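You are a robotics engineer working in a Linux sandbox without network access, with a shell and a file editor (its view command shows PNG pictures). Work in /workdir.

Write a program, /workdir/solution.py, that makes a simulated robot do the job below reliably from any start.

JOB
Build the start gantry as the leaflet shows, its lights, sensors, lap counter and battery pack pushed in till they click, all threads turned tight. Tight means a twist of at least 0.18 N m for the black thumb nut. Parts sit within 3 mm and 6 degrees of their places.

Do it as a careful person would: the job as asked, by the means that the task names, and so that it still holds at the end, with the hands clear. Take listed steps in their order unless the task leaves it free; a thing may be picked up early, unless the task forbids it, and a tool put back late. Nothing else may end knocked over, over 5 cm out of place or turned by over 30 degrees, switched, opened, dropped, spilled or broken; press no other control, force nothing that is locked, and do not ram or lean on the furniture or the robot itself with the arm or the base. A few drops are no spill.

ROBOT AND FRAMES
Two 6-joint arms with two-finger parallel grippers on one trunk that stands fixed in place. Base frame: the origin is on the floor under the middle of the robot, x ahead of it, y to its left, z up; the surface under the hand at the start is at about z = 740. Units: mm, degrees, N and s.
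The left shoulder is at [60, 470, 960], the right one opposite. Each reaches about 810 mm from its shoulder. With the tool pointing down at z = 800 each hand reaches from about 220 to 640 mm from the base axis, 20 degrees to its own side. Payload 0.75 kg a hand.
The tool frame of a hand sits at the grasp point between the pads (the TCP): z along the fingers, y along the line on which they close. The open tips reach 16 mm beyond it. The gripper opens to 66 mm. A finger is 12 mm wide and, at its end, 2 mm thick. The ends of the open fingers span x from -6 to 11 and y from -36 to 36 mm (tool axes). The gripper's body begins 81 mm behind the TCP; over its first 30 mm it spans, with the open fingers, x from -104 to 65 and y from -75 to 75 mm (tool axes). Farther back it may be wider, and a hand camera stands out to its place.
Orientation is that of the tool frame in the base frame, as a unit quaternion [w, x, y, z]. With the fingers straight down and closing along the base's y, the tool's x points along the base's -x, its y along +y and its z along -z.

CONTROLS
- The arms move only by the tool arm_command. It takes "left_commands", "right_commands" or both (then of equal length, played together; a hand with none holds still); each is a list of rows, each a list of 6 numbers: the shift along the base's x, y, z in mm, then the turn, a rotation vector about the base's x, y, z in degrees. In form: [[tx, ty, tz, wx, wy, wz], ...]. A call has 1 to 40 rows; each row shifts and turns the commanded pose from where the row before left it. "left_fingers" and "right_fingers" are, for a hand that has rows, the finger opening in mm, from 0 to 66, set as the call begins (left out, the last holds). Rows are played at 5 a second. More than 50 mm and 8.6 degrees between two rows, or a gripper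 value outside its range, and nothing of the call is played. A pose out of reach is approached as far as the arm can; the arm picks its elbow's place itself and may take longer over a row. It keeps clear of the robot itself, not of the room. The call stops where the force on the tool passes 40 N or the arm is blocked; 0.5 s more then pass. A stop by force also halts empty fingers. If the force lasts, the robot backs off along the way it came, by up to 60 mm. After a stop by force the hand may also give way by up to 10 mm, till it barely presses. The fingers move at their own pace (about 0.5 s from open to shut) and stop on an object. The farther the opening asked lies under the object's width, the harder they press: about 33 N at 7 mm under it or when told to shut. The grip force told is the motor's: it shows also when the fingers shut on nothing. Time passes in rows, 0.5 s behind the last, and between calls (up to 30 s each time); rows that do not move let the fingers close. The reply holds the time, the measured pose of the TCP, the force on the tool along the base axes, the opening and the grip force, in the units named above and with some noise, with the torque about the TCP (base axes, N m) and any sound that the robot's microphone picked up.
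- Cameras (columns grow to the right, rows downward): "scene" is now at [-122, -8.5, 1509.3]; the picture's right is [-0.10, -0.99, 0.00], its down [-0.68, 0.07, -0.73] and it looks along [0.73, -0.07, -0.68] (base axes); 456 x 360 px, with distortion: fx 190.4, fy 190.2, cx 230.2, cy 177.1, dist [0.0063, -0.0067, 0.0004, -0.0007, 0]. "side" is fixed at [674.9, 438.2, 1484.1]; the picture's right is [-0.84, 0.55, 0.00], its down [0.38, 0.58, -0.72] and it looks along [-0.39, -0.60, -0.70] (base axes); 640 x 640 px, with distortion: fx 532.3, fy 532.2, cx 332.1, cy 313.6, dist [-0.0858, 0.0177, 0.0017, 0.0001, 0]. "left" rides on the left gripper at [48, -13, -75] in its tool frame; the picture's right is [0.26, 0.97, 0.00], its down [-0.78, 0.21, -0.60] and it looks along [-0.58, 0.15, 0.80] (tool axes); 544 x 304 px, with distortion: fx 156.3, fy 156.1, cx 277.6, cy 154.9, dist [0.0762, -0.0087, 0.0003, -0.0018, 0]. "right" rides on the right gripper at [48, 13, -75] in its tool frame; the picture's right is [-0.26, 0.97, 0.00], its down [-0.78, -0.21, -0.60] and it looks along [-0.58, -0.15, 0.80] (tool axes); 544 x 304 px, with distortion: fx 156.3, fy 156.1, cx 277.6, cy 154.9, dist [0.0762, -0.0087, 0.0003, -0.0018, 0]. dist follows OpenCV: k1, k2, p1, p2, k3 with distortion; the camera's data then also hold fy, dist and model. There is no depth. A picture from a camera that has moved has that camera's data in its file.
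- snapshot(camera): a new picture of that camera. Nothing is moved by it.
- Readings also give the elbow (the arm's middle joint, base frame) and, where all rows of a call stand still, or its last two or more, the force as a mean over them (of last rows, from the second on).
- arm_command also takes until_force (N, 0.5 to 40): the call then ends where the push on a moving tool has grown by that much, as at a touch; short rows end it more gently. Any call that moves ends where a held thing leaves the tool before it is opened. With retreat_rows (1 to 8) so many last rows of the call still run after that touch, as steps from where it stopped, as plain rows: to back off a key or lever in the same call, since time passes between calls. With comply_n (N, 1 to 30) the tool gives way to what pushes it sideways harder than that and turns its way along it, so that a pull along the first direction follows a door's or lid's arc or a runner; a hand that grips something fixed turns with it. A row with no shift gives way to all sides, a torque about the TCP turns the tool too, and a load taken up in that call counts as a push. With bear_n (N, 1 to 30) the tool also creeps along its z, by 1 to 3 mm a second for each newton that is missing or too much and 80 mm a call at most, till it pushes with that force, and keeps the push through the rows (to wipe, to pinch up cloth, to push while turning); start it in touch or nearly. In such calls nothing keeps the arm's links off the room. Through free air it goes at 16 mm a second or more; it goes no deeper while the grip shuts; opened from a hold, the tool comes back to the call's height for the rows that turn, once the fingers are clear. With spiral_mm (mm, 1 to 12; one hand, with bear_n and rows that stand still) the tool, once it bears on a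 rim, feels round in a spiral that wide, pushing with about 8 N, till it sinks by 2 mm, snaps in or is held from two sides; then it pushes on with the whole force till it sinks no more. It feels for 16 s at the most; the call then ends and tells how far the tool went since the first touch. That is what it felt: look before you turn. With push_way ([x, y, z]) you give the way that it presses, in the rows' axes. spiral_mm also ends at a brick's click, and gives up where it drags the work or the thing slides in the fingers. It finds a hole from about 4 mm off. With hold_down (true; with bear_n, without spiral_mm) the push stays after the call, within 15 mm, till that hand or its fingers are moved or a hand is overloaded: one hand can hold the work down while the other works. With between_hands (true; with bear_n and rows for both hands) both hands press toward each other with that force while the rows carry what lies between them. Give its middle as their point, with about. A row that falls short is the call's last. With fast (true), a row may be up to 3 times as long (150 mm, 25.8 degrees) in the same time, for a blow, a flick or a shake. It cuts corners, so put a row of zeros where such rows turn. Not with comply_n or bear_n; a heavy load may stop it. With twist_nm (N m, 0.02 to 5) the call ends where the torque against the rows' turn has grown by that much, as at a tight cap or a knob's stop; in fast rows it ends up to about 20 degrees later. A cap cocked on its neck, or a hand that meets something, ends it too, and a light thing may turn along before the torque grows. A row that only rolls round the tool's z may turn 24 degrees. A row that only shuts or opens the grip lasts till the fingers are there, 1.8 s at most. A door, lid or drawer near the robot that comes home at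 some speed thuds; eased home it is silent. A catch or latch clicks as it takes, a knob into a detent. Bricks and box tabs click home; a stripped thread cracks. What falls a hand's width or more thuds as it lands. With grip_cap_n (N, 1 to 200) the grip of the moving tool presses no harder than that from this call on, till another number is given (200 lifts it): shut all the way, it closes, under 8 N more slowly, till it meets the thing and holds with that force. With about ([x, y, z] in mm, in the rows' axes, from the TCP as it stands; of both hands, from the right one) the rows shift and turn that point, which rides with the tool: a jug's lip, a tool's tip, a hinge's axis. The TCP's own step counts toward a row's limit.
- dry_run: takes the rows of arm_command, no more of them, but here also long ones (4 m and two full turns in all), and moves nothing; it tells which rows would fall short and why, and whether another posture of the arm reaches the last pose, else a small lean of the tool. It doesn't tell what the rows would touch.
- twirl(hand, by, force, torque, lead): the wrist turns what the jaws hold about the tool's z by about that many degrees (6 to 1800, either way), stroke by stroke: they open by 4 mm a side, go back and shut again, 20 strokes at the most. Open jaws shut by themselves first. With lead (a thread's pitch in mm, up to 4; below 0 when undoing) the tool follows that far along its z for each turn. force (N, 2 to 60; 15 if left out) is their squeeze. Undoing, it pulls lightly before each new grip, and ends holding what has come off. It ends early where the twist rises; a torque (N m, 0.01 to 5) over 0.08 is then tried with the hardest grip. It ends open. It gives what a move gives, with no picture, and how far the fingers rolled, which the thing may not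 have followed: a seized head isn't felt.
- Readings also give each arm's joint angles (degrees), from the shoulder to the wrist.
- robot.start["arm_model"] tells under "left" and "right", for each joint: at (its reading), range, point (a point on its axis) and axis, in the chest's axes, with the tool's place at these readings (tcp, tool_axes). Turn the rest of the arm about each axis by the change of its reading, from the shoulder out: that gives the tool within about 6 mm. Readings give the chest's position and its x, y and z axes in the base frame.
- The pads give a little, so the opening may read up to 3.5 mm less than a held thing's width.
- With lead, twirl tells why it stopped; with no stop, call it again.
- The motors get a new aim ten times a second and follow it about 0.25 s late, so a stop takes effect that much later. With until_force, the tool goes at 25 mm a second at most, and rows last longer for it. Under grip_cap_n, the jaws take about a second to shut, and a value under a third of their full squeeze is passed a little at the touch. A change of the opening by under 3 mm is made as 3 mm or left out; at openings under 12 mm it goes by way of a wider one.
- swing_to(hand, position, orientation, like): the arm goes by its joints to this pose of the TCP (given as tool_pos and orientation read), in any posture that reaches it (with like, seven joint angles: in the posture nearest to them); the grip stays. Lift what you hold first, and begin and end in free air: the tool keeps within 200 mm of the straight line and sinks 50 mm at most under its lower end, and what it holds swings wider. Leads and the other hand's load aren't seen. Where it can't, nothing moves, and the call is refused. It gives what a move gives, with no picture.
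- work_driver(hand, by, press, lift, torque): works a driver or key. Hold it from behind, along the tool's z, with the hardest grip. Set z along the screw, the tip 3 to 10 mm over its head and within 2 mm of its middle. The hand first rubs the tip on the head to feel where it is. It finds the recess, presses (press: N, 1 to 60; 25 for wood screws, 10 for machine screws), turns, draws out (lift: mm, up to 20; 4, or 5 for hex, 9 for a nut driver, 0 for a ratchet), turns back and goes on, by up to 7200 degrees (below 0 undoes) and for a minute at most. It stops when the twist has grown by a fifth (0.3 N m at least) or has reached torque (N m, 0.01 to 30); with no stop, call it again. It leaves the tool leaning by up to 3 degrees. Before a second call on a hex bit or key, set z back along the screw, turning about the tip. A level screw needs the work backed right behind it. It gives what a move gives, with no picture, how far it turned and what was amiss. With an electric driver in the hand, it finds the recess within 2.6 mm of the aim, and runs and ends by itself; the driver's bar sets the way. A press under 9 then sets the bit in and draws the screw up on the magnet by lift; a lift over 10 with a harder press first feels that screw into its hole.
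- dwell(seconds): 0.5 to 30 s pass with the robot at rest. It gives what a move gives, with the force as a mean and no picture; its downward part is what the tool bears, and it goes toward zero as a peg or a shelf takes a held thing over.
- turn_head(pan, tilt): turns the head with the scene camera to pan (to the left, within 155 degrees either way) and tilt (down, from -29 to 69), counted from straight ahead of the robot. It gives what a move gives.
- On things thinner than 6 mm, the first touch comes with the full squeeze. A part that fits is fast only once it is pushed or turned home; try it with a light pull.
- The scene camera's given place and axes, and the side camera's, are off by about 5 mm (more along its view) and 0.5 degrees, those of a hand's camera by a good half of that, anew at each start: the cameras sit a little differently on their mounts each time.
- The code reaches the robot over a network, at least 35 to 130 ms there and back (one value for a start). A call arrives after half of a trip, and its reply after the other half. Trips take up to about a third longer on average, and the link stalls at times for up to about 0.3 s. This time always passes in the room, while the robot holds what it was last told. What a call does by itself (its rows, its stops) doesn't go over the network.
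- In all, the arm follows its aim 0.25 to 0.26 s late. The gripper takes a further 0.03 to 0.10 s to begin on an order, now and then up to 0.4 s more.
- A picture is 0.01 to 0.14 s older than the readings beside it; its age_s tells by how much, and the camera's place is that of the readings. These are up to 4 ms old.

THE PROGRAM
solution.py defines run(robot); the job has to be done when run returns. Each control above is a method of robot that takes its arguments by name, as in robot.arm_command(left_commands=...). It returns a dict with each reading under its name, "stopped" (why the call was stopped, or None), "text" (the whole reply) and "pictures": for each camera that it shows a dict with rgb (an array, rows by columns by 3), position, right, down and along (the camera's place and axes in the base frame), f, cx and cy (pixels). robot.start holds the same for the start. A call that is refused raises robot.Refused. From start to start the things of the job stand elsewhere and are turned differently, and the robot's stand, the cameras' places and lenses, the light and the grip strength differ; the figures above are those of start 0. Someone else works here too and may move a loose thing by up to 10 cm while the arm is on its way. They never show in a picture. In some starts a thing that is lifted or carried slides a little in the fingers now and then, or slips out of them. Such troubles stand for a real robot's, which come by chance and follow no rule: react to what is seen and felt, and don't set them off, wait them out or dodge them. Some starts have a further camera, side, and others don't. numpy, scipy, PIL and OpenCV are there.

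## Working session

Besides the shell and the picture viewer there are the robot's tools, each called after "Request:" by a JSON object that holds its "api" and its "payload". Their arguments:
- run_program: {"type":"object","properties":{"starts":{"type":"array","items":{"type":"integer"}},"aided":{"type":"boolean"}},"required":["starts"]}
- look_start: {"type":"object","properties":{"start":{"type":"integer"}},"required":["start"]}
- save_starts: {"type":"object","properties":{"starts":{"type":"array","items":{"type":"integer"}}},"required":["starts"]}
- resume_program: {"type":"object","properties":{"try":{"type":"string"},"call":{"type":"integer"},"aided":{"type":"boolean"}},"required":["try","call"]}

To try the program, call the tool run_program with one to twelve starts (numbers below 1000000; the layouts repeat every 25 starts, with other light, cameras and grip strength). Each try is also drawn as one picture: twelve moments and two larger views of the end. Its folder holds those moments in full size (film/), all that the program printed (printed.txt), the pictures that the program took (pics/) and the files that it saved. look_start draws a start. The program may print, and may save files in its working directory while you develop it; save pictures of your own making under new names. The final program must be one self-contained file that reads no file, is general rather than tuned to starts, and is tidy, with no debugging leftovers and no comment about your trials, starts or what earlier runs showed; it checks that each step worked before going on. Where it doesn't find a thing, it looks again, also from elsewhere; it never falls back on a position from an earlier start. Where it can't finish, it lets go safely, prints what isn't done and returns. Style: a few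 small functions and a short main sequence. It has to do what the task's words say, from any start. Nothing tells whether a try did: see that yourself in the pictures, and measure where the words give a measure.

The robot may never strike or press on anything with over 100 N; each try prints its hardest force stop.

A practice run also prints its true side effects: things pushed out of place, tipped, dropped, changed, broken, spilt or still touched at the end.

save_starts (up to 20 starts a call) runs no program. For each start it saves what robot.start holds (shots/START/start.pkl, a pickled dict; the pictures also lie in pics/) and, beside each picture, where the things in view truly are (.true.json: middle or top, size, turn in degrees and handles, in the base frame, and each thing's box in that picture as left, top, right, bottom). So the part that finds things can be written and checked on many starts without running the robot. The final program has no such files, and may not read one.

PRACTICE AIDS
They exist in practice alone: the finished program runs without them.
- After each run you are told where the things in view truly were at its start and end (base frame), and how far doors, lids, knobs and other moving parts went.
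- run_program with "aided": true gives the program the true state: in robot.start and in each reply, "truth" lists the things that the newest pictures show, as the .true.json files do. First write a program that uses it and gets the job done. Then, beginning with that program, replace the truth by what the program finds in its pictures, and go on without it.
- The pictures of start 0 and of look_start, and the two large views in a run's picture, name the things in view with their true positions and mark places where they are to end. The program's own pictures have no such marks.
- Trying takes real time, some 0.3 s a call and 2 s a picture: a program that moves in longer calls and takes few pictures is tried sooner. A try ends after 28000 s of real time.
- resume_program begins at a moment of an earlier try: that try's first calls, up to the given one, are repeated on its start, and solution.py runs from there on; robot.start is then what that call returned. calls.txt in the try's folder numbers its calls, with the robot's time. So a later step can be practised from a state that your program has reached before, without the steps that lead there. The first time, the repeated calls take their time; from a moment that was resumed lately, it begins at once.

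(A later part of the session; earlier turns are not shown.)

```bash
cd /workdir/dev; wc -l src/*.py; ls; ls /workdir | head -80
```

```text
   78 src/a_geom.py
  113 src/b_shapes.py
  103 src/c_models.py
  249 src/d_vision.py
  168 src/e_arm.py
  187 src/f_world.py
  138 src/g_look.py
  208 src/h_find.py
  120 src/i_plan.py
  361 src/j_skills.py
  113 src/k_main.py
 1838 total
all30.sh
bench.py
bench.sh
build.sh
cal.pkl
cal2.pkl
cmds.py
crop.py
dims.py
dims2.py
dry.py
e2.py
e3.py
ed.py
fake.py
found.pkl
head.py
kin.py
lib.py
mem.log
ov.py
ov2.py
seg.sh
sh.py
src
src_old1
src_old2
src_old3
t1.py
t10.py
t11.py
t12.py
t13.py
t14.py
t15.py
t16.py
t17.py
t18.py
t19.py
t2.py
t20.py
t21.py
t22.py
t23.py
t24.py
t25.py
t26.py
t27.py
t28.py
t29.py
t3.py
t30.py
t31.py
t32.py
t33.py
t34.py
t35.py
t36.py
t37.py
t38.py
t4.py
t40.py
t41.py
t42.py
t43.py
t44.py
t45.py
t46.py
t47.py
t48.py
t49.py
t5.py
t50.py
t51.py
t52.py
t6.py
t7.py
t8.py
t9.py
tr.py
util.py
x0.py
x1.py
y0.py
y1.py
y2.py
y3.py
y4.py
yz.py
z0.py
z1.py
z2.py
z3.py
__pycache__
dev
kin0.py
pics
runs
shots
solution.py
start0
up.py
v
```

```bash
cd /workdir/dev; cat src/a_geom.py src/e_arm.py
```

```text
import re
from contextlib import suppress

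import cv2
import numpy as np
from scipy.optimize import least_squares
from scipy.spatial import ConvexHull
from scipy.spatial.transform import Rotation

# ---------------------------------------------------------------- geometry
# A pose is a 4x4 matrix, or a stack of them; lengths are in mm and angles in degrees.

X, Y, Z = np.eye(3)


def unit(v):
    return np.asarray(v, float) / (np.linalg.norm(v, axis=-1, keepdims=True) + 1e-12)


def rot(vector):
    return Rotation.from_rotvec(np.array(vector, float), degrees=True).as_matrix()


def grid(*ranges):
    return np.stack(np.meshgrid(*ranges, indexing='ij'), -1).astype(float)


def rotvec(R):
    return Rotation.from_matrix(np.array(R[..., :3, :3])).as_rotvec(degrees=True)


def angle(a, b):
    return float(np.degrees(np.arccos(np.clip(unit(a) @ unit(b), -1, 1))))


def wrap(a, period=360.0):
    return (a + period / 2) % period - period / 2


def heading(v):
    return float(np.degrees(np.arctan2(v[1], v[0])))


def level(azimuth):
    return rot(azimuth * Z) @ X


def align(a, b):
    """The shortest turn that takes direction a to direction b."""
    return rot(unit(np.cross(a, b) + 1e-6 * Y) * angle(a, b))


def pose(p=(0, 0, 0), R=np.eye(3)):
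    T = np.zeros(np.broadcast_shapes(np.shape(p)[:-1], np.shape(R)[:-2]) + (4, 4))
    T[..., :3, :3], T[..., :3, 3], T[..., 3, 3] = R, p, 1
    return T


def inv(T):
    return np.linalg.inv(T)


def apply(T, points):
    return np.asarray(points) @ T[..., :3, :3].swapaxes(-1, -2) + (T[:, None, :3, 3] if T.ndim > 2 else T[:3, 3])


def shifted(T, shift):
    return pose(T[..., :3, 3] + shift, T[..., :3, :3])


def nudged(T, step):
    """T shifted by step[:3] and turned by step[3:] about its own origin, in the outer axes."""
    return pose(T[..., :3, 3] + step[..., :3], rot(step[..., 3:]) @ T[..., :3, :3])


def difference(A, B):
    """The step that nudges B onto A."""
    return np.concatenate([A[..., :3, 3] - B[..., :3, 3], rotvec(A[..., :3, :3] @ B[..., :3, :3].swapaxes(-1, -2))], -1)


# ---------------------------------------------------------------- kinematics
# These functions take and give stacks of joint angles and poses.

SIDES = dict(left=-1.0, right=1.0)
UPPER_ARM, FOREARM, HAND_LENGTH = np.array([59.6, 0, 300]), 300.0, 199.75
LOWEST, HIGHEST = np.array([[-150, -95, 22, -166, 16, -166], [150, 64, 168, 166, 119, 166]])


def shoulder(side):
    return np.array([60, -470 * side, 960])


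def chain(side, q):
    """The tool's poses, and a point on and the direction of each joint's axis."""
    frames, axes = [np.eye(3)], []
    for angles, axis in zip(np.atleast_2d(q).T, (side * Z, Y, Y, side * Z, Y, side * Z)):
        frames.append(frames[-1] @ rot(np.outer(angles, axis)))
        axes.append(frames[-1] @ axis)
    elbow = shoulder(side) + frames[2] @ UPPER_ARM
    wrist, root = elbow + FOREARM * frames[3] @ Z, shoulder(side) + 0 * elbow
    tool = pose(wrist + HAND_LENGTH * frames[6] @ Z, frames[6])
    return tool, np.stack([root, root, elbow, wrist, wrist, wrist], 1), np.stack(axes, 1)


def unchain(side, T):
    """Joint angles for the tool's poses; NaN where they are out of reach."""
    x, y, z = (T[:, :3, 3] - HAND_LENGTH * T[:, :3, 2] - shoulder(side)).T
    upper, crook = np.linalg.norm(UPPER_ARM), np.arctan2(UPPER_ARM[0], UPPER_ARM[2])
    cosine = (x * x + y * y + z * z - upper ** 2 - FOREARM ** 2) / (2 * upper * FOREARM)
    bend = np.arccos(np.clip(cosine, -1, 1))
    lift = np.arctan2(np.hypot(x, y), z) - np.arctan2(FOREARM * np.sin(bend), upper + FOREARM * np.cos(bend))
    waist = np.arctan2(y, x)
    M = (rot(np.outer(np.degrees(waist), Z)) @ rot(np.outer(np.degrees(lift + bend), Y))).transpose(0, 2, 1) @ T[:, :3, :3]
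    q = np.column_stack([side * waist, lift - crook, bend + crook, side * np.arctan2(M[:, 1, 2], M[:, 0, 2]),
                         np.arccos(np.clip(M[:, 2, 2], -1, 1)), side * np.arctan2(M[:, 2, 1], -M[:, 2, 0])])
    return np.where(cosine[:, None] < 1, np.degrees(q), np.nan)


def jacobian(side, q, point):
    """The shift of a point that rides with the tool, and the tool's turn, for a degree of each joint."""
    _, origins, axes = chain(side, q)
    return np.vstack([np.radians(np.cross(axes[0], point - origins[0])).T, axes[0].T])


def gravity(side, q):
    """The moment of the arm's own weight on each joint, in N m."""
    tool, origins, axes = chain(side, q)
    links = [((origins[:, 0] + origins[:, 2]) / 2, 2), ((origins[:, 2] + origins[:, 3]) / 2, 3),
             (tool[:, :3] @ [-10, 0, -130, 1], 6)]
    return sum((axes * np.cross(middle[:, None] - origins, -0.0078 * Z)).sum(2) * (np.arange(6) < borne_by)
               for middle, borne_by in links)


# ---------------------------------------------------------------- the arms

MOUNTS = dict(left=pose([48.2, -12.7, -74.6], rot([-31.13, -23.98, 72.42])),
              right=pose([48.2, 12.7, -74.6], rot([-25.67, -33.36, 100.78])))
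DROOP = np.array([0.3, 0.157, 0.118, 1.0, 0.44, 1.0])  # degrees that a joint sinks under its command for each N m
PLAY = np.array([0.1, 0.18, 0.2, 0.05, 0.07, 0.05])    # degrees that a command leads before the joint's friction yields
GRIND = np.array([0, 0.08, 0.05, 0, 0.17, 0])          # and more of them for each N m
GIVE = np.array([0.7, 0.28, 0.2, 1.2, 0.4, 4.0])       # degrees that a joint gives way for each N m of a push


class Flaws:
    """How an arm differs from its readings: joint zeros, sag, the place of its foot and its camera's seat."""

    SPREAD = np.r_[1.2, 0.7, 0.7, 3, 3, 3, 0.01, 0.1, 0.15, 0.7, 0.7, 0.7, 14, 12, 4, 2, 2, 4, 0.3, 0.3, 0.3]

    def __init__(self, name, values=np.zeros(21)):
        self.side, self.values = SIDES[name], values
        self.zeros, self.sag, self.foot = values[:6], values[6:12], values[12:15]
        self.mount = MOUNTS[name] @ pose(values[15:18], rot(values[18:]))

    def tools(self, q):
        return pose(self.foot) @ chain(self.side, q + self.zeros + self.sag * gravity(self.side, q))[0]

    def joints(self, tools):
        q = unchain(self.side, pose(-self.foot) @ tools.reshape(-1, 4, 4)) - self.zeros
        return q - self.sag * gravity(self.side, np.nan_to_num(q))


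class Arm:
    """One arm. `aim` is its commanded pose where that is known, `grip` the pose of the held part in the tool's frame."""

    def __init__(self, world, name):
        self.world, self.robot, self.name, self.side = world, world.robot, name, SIDES[name]
        self.flaws, self.aim, self.held, self.grip = Flaws(name), None, None, None
        self.way, self.trim, self.trims, self.clicked = 0, 0, 0, False
        self.read(self.robot.start)

    def read(self, reply):
        """Take in a reply; the tool's pose refines the coarsely rounded joint angles."""
        q = np.delete(np.array(reply[self.name + '_joint angles'], float), 2)
        turn = Rotation.from_quat(np.roll(reply[self.name + '_orientation'], -1)).as_matrix()
        told, weights = pose(reply[self.name + '_tool_pos'], turn), np.repeat([0.4, 0.7], 3)
        J = jacobian(self.side, q, told[:3, 3]) * weights[:, None]
        self.q = q + np.linalg.solve(J.T @ J + np.eye(6), J.T @ (weights * difference(told, chain(self.side, q)[0][0])))
        self.width, self.force = reply[self.name + '_grip_width'], np.array(reply[self.name + '_force'])
        self.moment = np.array(reply[self.name + '_moment'])
        self.clicked |= bool(re.search('heard.*(snap|click)', reply['text']))
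        if self.held and self.width < 12:
            part, self.held, self.aim = self.held, None, None
            part.T = self.tool @ self.grip
            raise Lost(part)
        return reply

    @property
    def tool(self):
        return self.flaws.tools(self.q[None])[0]

    def command(self, rows, **options):
        try:
            reply = self.robot.arm_command(**{self.name + '_commands': np.asarray(rows).tolist()}, **options)
        except self.robot.Refused as refusal:
            raise Trouble(str(refusal)) from refusal
        if self.read(reply)['stopped']:
            self.aim = None
            raise Stopped(reply['stopped'])

    def fingers(self, opening, rows=3):
        if self.aim is None:
            self.anchor()
        self.command(np.zeros((rows, 6)), **{self.name + '_fingers': float(np.clip(opening, 0, 66))})

    def eased(self, q, way=0):
        """The commands that bring the joints to q as they move that way, or let them hang there at rest."""
        moments = gravity(self.side, q)
        return q - DROOP * moments + way * (PLAY + GRIND * np.abs(moments))

    def anchor(self):
        """Make the commanded pose known again, as is needed at the start and after a stop."""
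        aim = chain(self.side, self.eased(self.q))[0][0]
        turn = np.roll(Rotation.from_matrix(aim[:3, :3]).as_quat(), 1)
        try:
            self.read(self.robot.swing_to(hand=self.name, position=aim[:3, 3].tolist(), orientation=turn.tolist()))
        except self.robot.Refused:
            NOTE('** anchor refused')
        self.aim = aim

    def play(self, commands, **options):
        """Send joint commands as rows, split where they are too long."""
        if self.aim is None:
            self.anchor()
        aims = [self.aim]
        for goal in chain(self.side, commands)[0]:
            step = difference(goal, aims[-1])
            parts = int(max(np.linalg.norm(step[:3]) / 45, np.linalg.norm(step[3:]) / 8.4)) + 1
            aims += list(nudged(aims[-1], np.outer(np.arange(1, parts + 1) / parts, step)))
        for first in range(0, len(aims) - 1, 40):
            batch = np.array(aims[first:first + 41])
            self.command(difference(batch[1:], batch[:-1]), **options)
            self.aim = batch[-1]

    def follow(self, path, **options):
        """Move through joint angles, each joint's command leading by its play."""
        steps = np.diff(np.vstack([self.q, path]), axis=0)
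        commands = self.eased(path, np.where(np.abs(steps) > 0.02, np.sign(steps), 0))
        self.play(np.vstack([commands, commands[-1]]), **options)

    def between(self, start, goal, pace=1.0):
        """Joint angles from start to goal in steps that fit into rows, slowing down at the end."""
        tools = chain(self.side, np.linspace(start, goal, 21))[0]
        steps = difference(tools[1:], tools[:-1]).reshape(-1, 2, 3)
        count = int(20 * (np.linalg.norm(steps, axis=2) / [32, 6]).max() / pace) + 1
        shares = np.r_[np.arange(1, count), count - 0.3, count] / count
        return start + np.outer(shares, goal - start)
```

```bash
cd /workdir/dev; cat src/j_skills.py
```

```text
# ---------------------------------------------------------------- fine moves

def joints_for(arm, tools):
    path = arm.flaws.joints(tools)
    if not np.isfinite(path).all():
        raise Trouble('a place is out of reach')
    return path


def approach(arm, tool, height):
    take_turn(arm)
    arm.trim, arm.trims = 0, 0
    travel(arm, raised(tool, height))


def settle(arm, tool, tries=2):
    """Bring the tool to a pose from above, each joint with a run-up that makes its friction known, and trim off the miss."""
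    shares = np.array([1, 1, 1, 0.75, 0.5, 0.3, 0.15, 0, 0])[:, None]
    path = joints_for(arm, raised(tool, 11 * shares))
    arm.way = np.where(path[-1] - path[0] > -0.05, 1, -1)
    path -= shares * arm.way * np.maximum(0.35 - np.abs(path[-1] - path[0]), 0)
    for _ in range(tries):
        arm.play(arm.eased(path, np.outer(np.sign(np.arange(len(path)) - 1.5), arm.way)) + arm.trim)
        miss = difference(tool, arm.tool)
        NOTE('    settle', miss)
        arm.trim = np.clip(arm.trim + (path[-1] - arm.q) / (arm.trims + 1.15), -1.5, 1.5)
        arm.trims = min(arm.trims + 1, 2)
        if (np.abs(miss) < [0.5, 0.5, 1.5, 0.6, 0.6, 0.4]).all():
            break


def sink(arm, start, end):
    """Go on from a settled pose to a lower one."""
    step = difference(end, start)
    count = int(np.linalg.norm(step[:3]) / 2.5) + 1
    path = joints_for(arm, nudged(start, np.outer(np.r_[np.arange(1, count + 1) / count, 1], step)))
    arm.play(arm.eased(path, arm.way) + arm.trim)


def wiggle(arm, tool):
    """Take the held part round a pose in a small spiral, twisting it to and fro, and come back to the pose."""
    phases = np.radians(np.arange(0, 810, 45))
    sizes = np.r_[np.linspace(1, 2.4, len(phases) - 2), 1, 0]
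    steps = np.outer(np.cos(phases), [1, 0, 0, 0, 0, 0]) + np.outer(np.sin(phases), [0, 1, 0, 0, 0, 0])
    steps[:, 5] = min(25 / arm.held.shape.radius, 0.9) * (len(arm.held.sort.spins) <= 4) * np.sin(1.5 * phases)
    path = joints_for(arm, nudged(tool, sizes[:, None] * steps))
    ways = np.sign(np.diff(path, axis=0, prepend=path[-1:]))
    ways[:, 1], ways[-1] = arm.way[1], arm.way
    arm.play(arm.eased(path, ways) + arm.trim)
    NOTE('  wiggled', difference(arm.tool, tool), arm.force)


def relax(arm):
    arm.play(arm.eased(arm.q[None].repeat(2, 0)) + arm.trim)


def best_spin(arm, part, T, grip, width):
    """Of the poses that look like T, the one in which the part is best reached with this grip."""
    poses = T @ part.sort.spins
    return poses[effort(arm, shifted(poses, Z) @ inv(grip), width + SLACK, arm.world.obstacles(part)).argmin()]


# ---------------------------------------------------------------- taking and setting down

def pick(arm, part, grip, width):
    """Take the part with that grip, after a last look at it."""
    world, sort = arm.world, part.sort
    part.T = best_spin(arm, part, part.T, grip, width)
    take_turn(arm)
    arm.fingers(min(width + 24, 66), 1)
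    approach(arm, part.T @ inv(grip), 45)
    view = look(arm)
    view.explain(seen_by(view, world.things(part)) + view.fingers)
    T, agreement = polish(world, part, part.T, [view], 2.5)
    quality = appraise(world, part, [(T, agreement)], [view])[0]
    T = min(T @ sort.spins, key=lambda spun: np.abs(spun - part.T)[:3, :3].sum())
    NOTE('pick', sort.name, arm.name, 'lean', angle((T @ inv(grip))[:3, 2], -Z), agreement, quality, difference(T @ pose(part.shape.middle), part.T @ pose(part.shape.middle)))
    if quality < max(0.65 - 0.12 * part.losses, 0.25):
        raise Lost(part)
    part.T, tool = T, T @ inv(grip)
    world.failures.append(tool)
    arm.fingers(width + SLACK, 1)
    settle(arm, raised(tool, 24))
    for height in (12, 0):
        sink(arm, raised(tool, height + 12), raised(tool, height))
        NOTE('  miss', difference(raised(tool, height), arm.tool))
        if np.linalg.norm(difference(raised(tool, height), arm.tool)[:3]) > 6.5:
            raise Lost(part)
    arm.fingers(0, 5)
    NOTE('  width', arm.width, width)
    if abs(arm.width + 1 - width) > 3.5:
        arm.fingers(width + SLACK)
        raise Lost(part)
    world.failures.pop()
    arm.held, arm.grip = part, pinched(inv(arm.tool) @ part.T, grip)
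    glide(arm, shifted(arm.tool, 45 * Z), 8)


def pinched(found, planned):
    """The grip that results when the fingers square up and centre a part that they found at that pose."""
    turn = align(found[:3, :3] @ planned[1, :3], Y)
    held = inv(planned) @ [*(TIPS - 7 * Z), 1]
    return pose((found @ held)[:3] * [1, 0, 1] - turn @ found[:3, :3] @ held[:3], turn @ found[:3, :3])


def check_grip(arm, view):
    """Fit the held part's pose in the hand to the picture, in case it has slid."""
    world, part, pads = arm.world, arm.held, arm.tool @ pose(TIPS - 7 * Z)
    steps = grid(np.arange(-8, 9, 2), 0, np.arange(-8, 11, 2), 0, np.arange(-30, 31, 5), 0).reshape(-1, 6)
    poses = pads @ nudged(pose(), steps) @ inv(pads) @ arm.tool @ arm.grip
    results = []
    for T, fee in [(arm.tool @ arm.grip, 0), (poses[match(part.shape, poses, [view], 2)[0].argmax()], 0.1)]:
        part.T = T
        motion, agreement = fit(world, [part], [view], pads, [1.5, 0.4, 1.5, 0.6, 2.5, 0.6], (5, 3, 2))
        results.append((agreement - fee, motion @ T))
    NOTE('  grip', [round(float(r[0]), 2) for r in results], difference(inv(pads) @ max(results, key=lambda result: result[0])[1] @ inv(arm.grip) @ pose(TIPS - 7 * Z), pose()))
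    part.T = max(results, key=lambda result: result[0])[1]
    arm.grip = inv(arm.tool) @ part.T


def let_go(arm, T):
    """Leave the held part at this pose: stop pushing, open the fingers and draw them away."""
    arm.held.T, arm.held = T, None
    relax(arm)
    arm.fingers(arm.width + 1 + SLACK, 4)
    glide(arm, raised(arm.tool, 35), 7)


def set_down(arm, T):
    """Put the held part on the table."""
    T = best_spin(arm, arm.held, T, arm.grip, arm.width)
    approach(arm, T @ inv(arm.grip), 30)
    check_grip(arm, look(arm))
    tool = T @ inv(arm.grip)
    settle(arm, raised(tool, 7), 1)
    sink(arm, raised(tool, 7), raised(tool, -3))
    NOTE('  down', difference(arm.tool, tool))
    let_go(arm, T)


# ---------------------------------------------------------------- putting in

def sight_gantry(arm, view, place):
    """The base's pose as this picture shows it, at its best round that place on it."""
    world = arm.world
    beams = [part for part in world.parts if part.seat is not None and part.sort is BEAMS]
    held = [(arm.held.shape, arm.tool @ arm.grip)] if arm.held else []
    frame = pose(apply(world.base.T, place))
    motion, agreement = fit(world, [world.base] + beams, [view], frame, [4, 4, 2, 0.5, 0.5, 1.5], (7, 4, 2, 2), held)
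    NOTE('  gantry', agreement, difference(motion @ frame, frame))
    if agreement < 0.4:
        raise Lost(world.base)
    if beams:
        camera, view.camera = view.camera, inv(motion) @ view.camera
        held = [(shape, inv(motion) @ T) for shape, T in held]
        spread = [1.5, 1.5, 0.3, 0.05, 0.05, 0.4]
        second, agreement = fit(world, beams if place[2] > 70 else [world.base], [view], frame, spread, (3, 2), held)
        NOTE('    then', agreement, difference(second @ frame, frame))
        view.camera, motion = camera, motion @ second
    base = motion @ world.base.T
    world.move_base(base, place)
    return base


def take_aim(arm, seat):
    """From a new picture: the held part's pose when it is in the seat, and how far above that its foot still is."""
    view = look(arm)
    check_grip(arm, view)
    goal, feet = sight_gantry(arm, view, seat[:3, 3]) @ seat, arm.held.shape.points
    misses = (apply(arm.held.T, feet) - apply(goal, feet))[feet[:, 2] < 0.5]
    NOTE('  aim', misses.mean(0), misses[:, 2].max(), difference(arm.held.T, goal)[3:], arm.force)
    return goal, misses[:, 2].max()


def enter(arm, seat, depth):
    """Feel the held part's foot into the seat, which is that deep. Returns the tool's poses: now, and with the part home."""
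    approach(arm, arm.world.base.T @ seat @ inv(arm.grip), depth + 25)
    goal, _ = take_aim(arm, seat)
    for offset in [0 * X, 0 * X, *[1.5 * level(azimuth) for azimuth in (0, 180, 90, 270)]]:
        settle(arm, shifted(goal, (depth + 4) * Z + offset) @ inv(arm.grip))
        goal, _ = take_aim(arm, seat)
        above = shifted(goal, (depth + 4) * Z + offset) @ inv(arm.grip)
        if np.abs(difference(above, arm.tool)[[0, 1, 5]] / [1, 1, 0.5]).max() > 0.6:
            settle(arm, above)
        probe = shifted(above, -10.5 * Z)
        sink(arm, above, probe)
        NOTE('  probe', difference(arm.tool, probe), arm.force)
        if arm.tool[2, 3] - probe[2, 3] > 2.5 or arm.held.sort is BEAMS:
            wiggle(arm, probe)
        goal, gap = take_aim(arm, seat)
        if gap < depth - 2:
            return probe, goal @ inv(arm.grip)
    arm.world.failures.append(goal @ inv(arm.grip))
    raise Trouble(f'the {arm.held.sort.name} does not go in')


def feed(arm, tool, home):
    """Lower the held part from that pose of the tool till it is home, and work it loose where it sticks."""
    start = tool[2, 3] - home[2, 3]
    for height in np.linspace(start, -2, int(max(start, 0) / 6) + 2)[1:]:
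        sink(arm, tool, shifted(home, height * Z))
        tool = shifted(home, height * Z)
        NOTE('  feed', height, difference(arm.tool, tool), arm.force)
        if arm.tool[2, 3] - tool[2, 3] > 3.7:
            wiggle(arm, tool)


def push(arm, home):
    """Push the held part straight down, harder and harder, till it clicks or the force is high."""
    q = joints_for(arm, home)
    give = -GIVE * np.degrees(jacobian(arm.side, q[0], (home @ arm.grip)[:3, 3])[2]) / 1000
    for force in range(6, 40, 5):
        if arm.clicked or np.linalg.norm(arm.force) > 34:
            break
        with suppress(Stopped):
            arm.play(arm.eased(q, arm.way) + arm.trim + np.outer([force - 2, force, force], give))
        NOTE('  push', force, difference(arm.tool, home), arm.force)
        if arm.aim is None:
            break


def leave(arm, seat):
    arm.held.seat = seat
    let_go(arm, arm.world.base.T @ seat)


def inspect(arm, part):
    """The pose at which a new picture shows a part that has been put into its seat."""
    view = look(arm)
    sight_gantry(arm, view, part.seat[:3, 3])
    motion, agreement = fit(arm.world, [part], [view], part.T, [1.5, 1.5, 3, 1.5, 1.5, 1.5])
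    NOTE('  left', agreement, difference(motion @ part.T, part.T))
    if agreement < 0.25:
        part.seat = None
        raise Lost(part)
    return motion @ part.T


def drive_in(arm, seat, depth, clicking):
    """Put the held part into the seat till it clicks or, if it has no catch, is seen to be home."""
    seat = inv(arm.world.base.T) @ best_spin(arm, arm.held, arm.world.base.T @ seat, arm.grip, arm.width)
    arm.clicked = False
    tool, home = enter(arm, seat, depth)
    for attempt in range(4):
        feed(arm, tool, home)
        if clicking and (arm.tool[2, 3] - home[2, 3] < depth - 5.5 or attempt > 1):
            push(arm, home)
        if clicking and arm.clicked:
            return leave(arm, seat)
        if clicking:
            relax(arm)
        goal, gap = take_aim(arm, seat)
        if not clicking and gap < 3:
            return leave(arm, seat)
        NOTE('** not home', gap)
        home = goal @ inv(arm.grip)
        tool = shifted(home, (gap + 1) * Z)
        sink(arm, arm.tool, tool)
    arm.world.failures.append(home)
    raise Trouble(f'the {arm.held.sort.name} does not go home')


def click_in(arm, seat, depth):
    drive_in(arm, seat, depth, True)


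def slide_in(arm, seat, depth):
    """Put in a part that goes home by its weight, and see that it stays there."""
    part = arm.held
    drive_in(arm, seat, depth, False)
    T = inspect(arm, part)
    if T[2, 3] > part.T[2, 3] + 3:
        part.seat, part.T = None, T
        raise Trouble(f'the {part.sort.name} is not home')


# ---------------------------------------------------------------- the nuts

TIGHT = 0.28  # N m on the wrist, its own friction included
ROUND_NUT = 41.0  # the opening at which the fingers turn freely round a nut


def stroke(arm, T, grip):
    """The turns of the nut, step by step, along the longest clockwise stroke that the hand can make with this grip."""
    turns = pose(R=rot(np.outer(np.arange(0, -720, -7.5), Z)))
    q = arm.flaws.joints(T @ turns @ inv(grip))
    things = arm.world.obstacles(*[part for part in arm.world.parts if part.seat is not None])
    free = strain(q) + risk(arm, np.nan_to_num(q), ROUND_NUT, things, 12) < 1.3
    free[1:] &= np.abs(np.diff(q, axis=0)).max(1) < 20
    lengths = np.zeros(len(free) + 1, int)
    for i in reversed(range(len(free))):
        lengths[i] = free[i] * (lengths[i + 1] + 1)
    return turns[lengths.argmax():][:np.clip(lengths.max(), 1, 38)]


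def start_nut(arm, seat, depth):
    """Set the held nut on its stud and turn it on, bearing down lightly, as far as the hand can."""
    turns = stroke(arm, arm.world.base.T @ seat, arm.grip)
    _, home = enter(arm, seat @ turns[0], depth)
    NOTE('  first stroke', len(turns))
    spin(arm, shifted(home, -4.5 * Z) @ arm.grip @ inv(turns[0]) @ turns @ inv(arm.grip))
    leave(arm, shifted(seat, -3 * Z))


def twist(arm):
    """The clockwise torque that the hand exerts."""
    return -arm.moment @ arm.tool[:3, 2]


def spin(arm, tools):
    """Turn the gripped nut along these poses of the tool. Returns whether it has met resistance."""
    try:
        arm.follow(joints_for(arm, tools), twist_nm=0.11)
    except Stopped:
        NOTE('  stopped', twist(arm), arm.width, arm.force)
        return True
    NOTE('  turned', twist(arm), arm.width, arm.force, difference(arm.tool, tools[-1]))
    return twist(arm) > 0.15 or arm.width < 22


def prove(arm, tools):
    """Turn the gripped nut on in small steps. Returns whether it is tight."""
    path = joints_for(arm, tools[:7])
    for q in (path[1:, None] * [[0.5], [1]] + path[:-1, None] * [[0.5], [0]]).reshape(-1, 6):
        arm.follow(q[None])
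        NOTE('  step', twist(arm), arm.width, arm.force)
        if twist(arm) > TIGHT:
            relax(arm)
            return True
    return False


def tighten(world, nut):
    """Turn a nut down its stud, stroke by stroke, till it has proved tight in two fresh grips."""
    grips = [inv(pose(9.5 * Z, aimed(0, lean)) @ pose(8 * Z - TIPS)) for lean in (0, 10, -10, 20, -20, 30, -30)]
    arm, grip, turns = max(((arm, grip, stroke(arm, nut.T, grip)) for arm in world.arms for grip in grips),
                           key=lambda way: len(way[2]) * way[1][2, 2] ** 10)
    NOTE('tighten', arm.name, angle(grip[2, :3], -Z), len(turns))
    take_turn(arm)
    arm.fingers(ROUND_NUT, 1)
    approach(arm, nut.T @ turns[0] @ inv(grip), 25)
    inspect(arm, nut)
    firm = 0
    for _ in range(500 // len(turns) + 6):
        tools = sight_gantry(arm, look(arm), nut.seat[:3, 3]) @ nut.seat @ turns @ inv(grip)
        glide(arm, tools[0], 3)
        NOTE('    down', difference(tools[0], arm.tool))
        if arm.tool[2, 3] < tools[0, 2, 3] + 6:
            arm.fingers(0, 4)
        if abs(arm.width - 25) > 3:
            arm.fingers(ROUND_NUT)
            raise Trouble('the fingers miss the thumb nut')
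        firm = (firm + 1) * (prove if firm else spin)(arm, tools)
        arm.fingers(ROUND_NUT)
        if firm == 3:
            return glide(arm, raised(arm.tool, 35), 7)
        back = joints_for(arm, raised(tools, 11))[::-1]
        arm.follow(back[np.abs(back - arm.q).sum(1).argmin():])
    raise Trouble('the thumb nut does not get tight')
```

```bash
cd /workdir/dev; cat src/k_main.py src/f_world.py
```

```text
# ---------------------------------------------------------------- the job

# In the leaflet's order: the sort, the place of its foot on the base, how deep it enters there, and how it is put in.
STEPS = [(POSTS, (25, 150, 6), 19.6, slide_in), (POSTS, (25, -150, 6), 19.6, slide_in),
         (BEAMS, (25, 0, 86), 26, slide_in),
         (NUTS, (25, 150, 108.5), 3.5, start_nut), (NUTS, (25, -150, 108.5), 3.5, start_nut),
         (SENSORS, (25, 88, 80), 22, click_in), (SENSORS, (25, -88, 80), 22, click_in),
         *[(sort, (25, y, 89), 13, click_in) for sort, y in zip(LAMPS, (40, 0, -40))],
         (COUNTERS, (-33, 140, 6), 10.5, click_in), (BATTERIES, (-33, -148, 6), 15.8, click_in)]


def get_ready(world):
    """Find the fixtures, learn the arms' flaws and find the parts, as far as that is still to do."""
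    if world.bounds is None:
        for arm in world.arms:
            park(arm)
        overview(world)
    for arm in world.arms:
        if not arm.flaws.values.any():
            calibrate(arm)
    find(world, [part for part in world.parts if part.T is None])


def back_off(world):
    """After trouble: open empty fingers a little, and raise each hand that is low."""
    for arm in world.arms:
        if arm.tool[2, 3] < TABLE + 150:
            if not arm.held and 12 < arm.width < 56:
                arm.fingers(arm.width + 6)
            glide(arm, raised(arm.tool, 40), 7)


def regain(world):
    """Find again whatever has been lost."""
    if world.base.lost:
        find_base(world)
        world.base.lost = False
    for part in world.parts:
        if part.lost:
            find(world, [part], None if part.T is None else part.middle)
            part.lost = False


def bring(world, sort, seat, depth, put_in):
    """Take a loose part of the sort, by way of the table if it needs another grip, and put it into the seat."""
    for _ in range(9):
        parts = [arm.held for arm in world.arms if arm.held] or [p for p in world.parts if p.sort is sort and p.seat is None]
        plans = [plan(world, part, shifted(world.base.T @ seat, 2 * Z)) for part in parts]
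        best = int(np.argmin([entry[0] for entry in plans]))
        cost, arm, grip, width, stop = plans[best]
        NOTE('plan', sort.name, cost, arm.name, width, None if stop is None else stop[:3, 3])
        if cost > 4 * BLOCKED:
            break
        if not arm.held:
            pick(arm, parts[best], grip, width)
        elif stop is not None:
            set_down(arm, stop)
        else:
            return put_in(arm, seat, depth)
    raise Trouble(f'there is no way to bring the {sort.name} to its place')


def install(world, sort, place, depth, put_in):
    """Do one step of the leaflet, as far as that is still to do."""
    def seated():
        return [part for part in world.parts if part.sort is sort and part.seat is not None and part.seat[1, 3] * place[1] >= 0]

    if not seated():
        bring(world, sort, pose(place), depth, put_in)
    if sort is NUTS:
        tighten(world, seated()[0])


def clear_away(world):
    """Set down whatever is held, and take the hands clear."""
    for arm in world.arms:
        if arm.held:
            poses, fees = placements(world, arm.held)
            costs = fees + effort(arm, poses @ inv(arm.grip), arm.width + SLACK, world.obstacles(arm.held))
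            set_down(arm, poses[costs.argmin()])
    for arm in world.arms:
        park(arm)


def persist(world, action, *arguments):
    """Do something, and try it again after trouble. Returns the last trouble if all attempts fail."""
    failure = None
    for _ in range(8):
        try:
            if failure:
                back_off(world)
                if action is not clear_away:
                    regain(world)
            return action(world, *arguments)
        except Trouble as trouble:
            NOTE('** TROUBLE', trouble)
            failure = str(trouble)
    return failure


def run(robot):
    world, steps = World(robot), list(STEPS)
    failure = persist(world, get_ready)
    while steps and not failure:
        failure = persist(world, install, *steps[0])
        steps = steps if failure else steps[1:]
    persist(world, clear_away)
    if failure:
        print(f'Stopped because {failure}. Not done:', ', '.join(sort.name for sort, *_ in steps))
    else:
        print('The start gantry is built.')


# ---------------------------------------------------------------- the workplace and the room in it

class Trouble(Exception):
    """Something did not go as planned."""


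class Stopped(Trouble):
    """A move ended early."""


class Lost(Trouble):
    """A thing is not where it was thought to be."""

    def __init__(self, thing):
        super().__init__(f'the {thing.sort.name if thing.sort else "base"} is not where it was')
        thing.lost, thing.losses = True, thing.losses + 1


class Thing:
    """A shape at a pose, None while unknown. A part has a sort too, and a seat on the base once it is put there."""

    def __init__(self, shape, sort=None):
        self.shape, self.sort, self.T, self.seat = shape, sort, None, None
        self.quality, self.lost, self.losses = 0, False, 0

    @property
    def middle(self):
        return apply(self.T, self.shape.middle)


class World:
    def __init__(self, robot):
        self.robot = robot
        self.arms = [Arm(self, name) for name in SIDES]
        self.base, self.holder, self.leaflet = Thing(BASE), Thing(HOLDER), Thing(LEAFLET)
        self.parts = [Thing(sort.shape, sort=sort) for sort in SORTS for _ in range(sort.count)]
        self.room, self.bounds, self.failures = [], None, []

    def things(self, *skipped):
        """The shapes and poses of all that is known to be on the table."""
        skipped += tuple(arm.held for arm in self.arms)
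        return [(thing.shape, thing.T) for thing in [self.base, self.holder, self.leaflet] + self.parts
                if thing.T is not None and thing not in skipped]

    def obstacles(self, *skipped):
        """The things and the room; while parts are missing, also all the space in which they may be."""
        missing = [part.sort for part in self.parts if part.T is None]
        return self.things(*skipped) + self.room + [(UNKNOWN, pose((TABLE + (106 if POSTS in missing else 45)) * Z))] * bool(missing)

    def move_base(self, T, place=np.zeros(3)):
        """Note where the base is, with all that is built on it: level on the table, and with this place as in T."""
        turn = rot(heading(T[:3, 0]) * Z)
        self.base.T = pose([*(apply(T, place) - turn @ place)[:2], TABLE], turn)
        for part in self.parts:
            if part.seat is not None:
                part.T = self.base.T @ part.seat


def hand_balls():
    """Balls that fill the hand, with a margin: x, y, z, radius, and the share of the opening that is added to y."""
    balls = [(53, 0, -85, 24, 0), (30, 0, -92, 16, 0), (-4, 0, -120, 36, 0), (0, 0, -160, 48, 0), (0, 0, -200, 48, 0)]
    balls += [(x, y, -92, 19, 0) for x in (-9, 4) for y in np.linspace(-61, 61, 7)]
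    for back in (1, 5, 10, 16, 23, 31, 40, 50, 61, 72):
        radius = min(0.8 + 0.19 * back, 11)
        balls += [(x, side * (min(1.4 + 0.4 * back, 27) - radius), TIPS[2] - back, radius + 0.05 * back, side / 2)
                  for x in np.linspace(radius - 2.2 - back / 3, 8.1 + 0.25 * back - radius, 3) for side in (-1, 1)]
    return np.array(balls + [(-50, 0, -128, 26, 0), (-78, 0, -122, 34, 0), (-92, 0, -114, 32, 0)])


HAND = hand_balls()
UNKNOWN = Shape(box((0, 1500), (-1500, 1500), (-500, 0), 'table'), dots=20)
TRUNK = Shape(box((-400, 182), (-700, 700), (700, 840), 'black'),
              *[lathe([(r, 800), (r, top)], 'black', 60, y) for y in (-470, 470) for r, top in [(100, 870), (65, 1000)]])


def hand_at(tools, openings):
    """The middles of the hand's balls."""
    return apply(tools, HAND[:, :3]) + (np.reshape(openings, (-1, 1)) * HAND[:, 4])[..., None] * tools[:, None, :3, 1]


def pinch(gaps, margin):
    """The cost of leaving so little room: 0 with the margin, 1 at a touch and steeply more beyond."""
    return np.clip(1 - gaps / margin, 0, 1) ** 2 + 4 * np.maximum(-gaps, 0)


def crowding(balls, radii, things, margin):
    """For each set of balls, the cost of how near it comes to the things."""
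    cost, reach = np.zeros(len(balls)), radii + margin
    low, high = (balls - reach[:, None]).min(1), (balls + reach[:, None]).max(1)
    for shape, T in things:
        corners = apply(T, shape.points)
        sets = np.flatnonzero(((high > corners.min(0)) & (low < corners.max(0))).all(1))
        n, m = np.nonzero(balls[sets, :, 2] - reach < corners[:, 2].max())
        local = apply(inv(T), balls[sets[n], m])
        near = (np.abs(local - shape.middle) < np.ptp(shape.points, axis=0) / 2 + reach[m, None]).all(1)
        if near.any():
            gaps = np.min([s.distance(local[near]) for s in shape.solids if not s.flat], 0) - radii[m[near]]
            least = np.full(len(balls), np.inf)
            np.minimum.at(least, sets[n[near]], gaps)
            cost += pinch(least, margin)
    return cost


def strain(q):
    """The cost of joint angles near their limits; infinite beyond them."""
    room = np.nan_to_num(np.minimum(q - LOWEST, HIGHEST - q), nan=-1)
    return np.where(room.min(1) > 0, 2 * (np.clip(1 - room / [20, 15, 25, 20, 20, 15], 0, 1) ** 2).sum(1), np.inf)


def risk(arm, q, openings, things, margin, laden=False):
    """The cost of how near the arm (if laden, with its part) comes to the things and the robot itself at these angles."""
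    tools = arm.flaws.tools(q)
    hand, joints = hand_at(tools, openings), chain(arm.side, q)[1] + arm.flaws.foot
    forearm = joints[:, 3:4] + np.linspace(0.1, 1, 9)[:, None] * (joints[:, 2:3] - joints[:, 3:4])
    folded = (np.linalg.norm(hand[:, -2:, None] - forearm[:, None, :3], axis=3) - HAND[-2:, 3:4]).min((1, 2)) - 24
    things = things + [(TRUNK, pose(arm.flaws.foot))]
    cost = crowding(np.hstack([hand, forearm]), np.r_[HAND[:, 3], [38] * 9], things, margin) + pinch(folded, 5)
    if laden:
        dots = arm.held.shape.dots[::len(arm.held.shape.dots) // 80]
        cost += crowding(apply(tools @ arm.grip, dots), np.zeros(len(dots)), things, margin)
    return cost


# ---------------------------------------------------------------- moving about

DOWN = np.diag([-1.0, 1, -1])
BLOCKED = 8.0  # a cost that is too high to take


def aimed(azimuth, lean, roll=0.0):
    """The tool pointing down, leaned so that it points toward the azimuth, and rolled."""
    return rot(np.multiply.outer(azimuth, Z)) @ rot(np.multiply.outer(lean, -Y)) @ DOWN @ rot(np.multiply.outer(roll, Z))


def ladder(arm, q):
    """Joint angles for the same tool pose, for higher ones nearer the shoulder, and for the arm drawn in."""
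    tool = arm.flaws.tools(q[None])[0]
    inward = unit((shoulder(arm.side) - tool[:3, 3]) * [1, 1, 0])
    rungs = arm.flaws.joints(shifted(tool, np.array([45 * Z, 100 * Z + 15 * inward, 170 * Z + 50 * inward])))
    return [q, *rungs[np.isfinite(strain(rungs))], np.array([q[0], -18, 112, 0, 86, q[5]])]


def travel(arm, tool):
    """Take the tool to a pose by the shortest of several ways that keeps clear of everything."""
    goal, things = arm.flaws.joints(tool)[0], arm.world.obstacles()
    if np.isinf(strain(goal[None])[0]):
        raise Trouble('a place is out of reach')
    limit = 4 + risk(arm, np.array([arm.q, goal]), arm.width, things, 22, arm.held).max()

    def toll(a, b):
        costs = risk(arm, arm.between(a, b, 0.7), arm.width, things, 22, arm.held)
        return 0.3 + 0.1 * len(costs) + costs.sum() + 1000 * (costs.max() > limit)

    stops, routes = ladder(arm, arm.q) + ladder(arm, goal)[::-1], [(0, [])]
    for j, stop in enumerate(stops[1:], 1):
        routes.append(min((cost + toll(stops[i], stop), route + [j]) for i, (cost, route) in enumerate(routes)))
    cost, route = routes[-1]
    if cost > 1000:
        arm.world.failures.append(tool)
        raise Trouble('there is no free way')
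    for j in route:
        arm.follow(arm.between(arm.q, stops[j], 0.6 if arm.held else 1.0))


def glide(arm, tool, stride=12.0):
    """Take the tool to a pose in a straight line."""
    step = difference(tool, arm.tool)
    count = int(max(np.linalg.norm(step[:3]) / stride, np.linalg.norm(step[3:]) / 4)) + 1
    path = arm.flaws.joints(nudged(arm.tool, np.outer(np.arange(1, count + 1) / count, step)))
    path = path[np.isfinite(path).all(1)]
    if len(path):
        arm.follow(np.clip(path, LOWEST - 3, HIGHEST + 3))


def park(arm):
    """Take the arm out of the other's way, unless it is there."""
    tool = pose([270, -470 * arm.side, 1000], aimed(0, 0))
    if np.linalg.norm(difference(tool, arm.tool)) > 30:
        travel(arm, tool)


def take_turn(arm):
    for other in arm.world.arms:
        if other is not arm:
            park(other)
```

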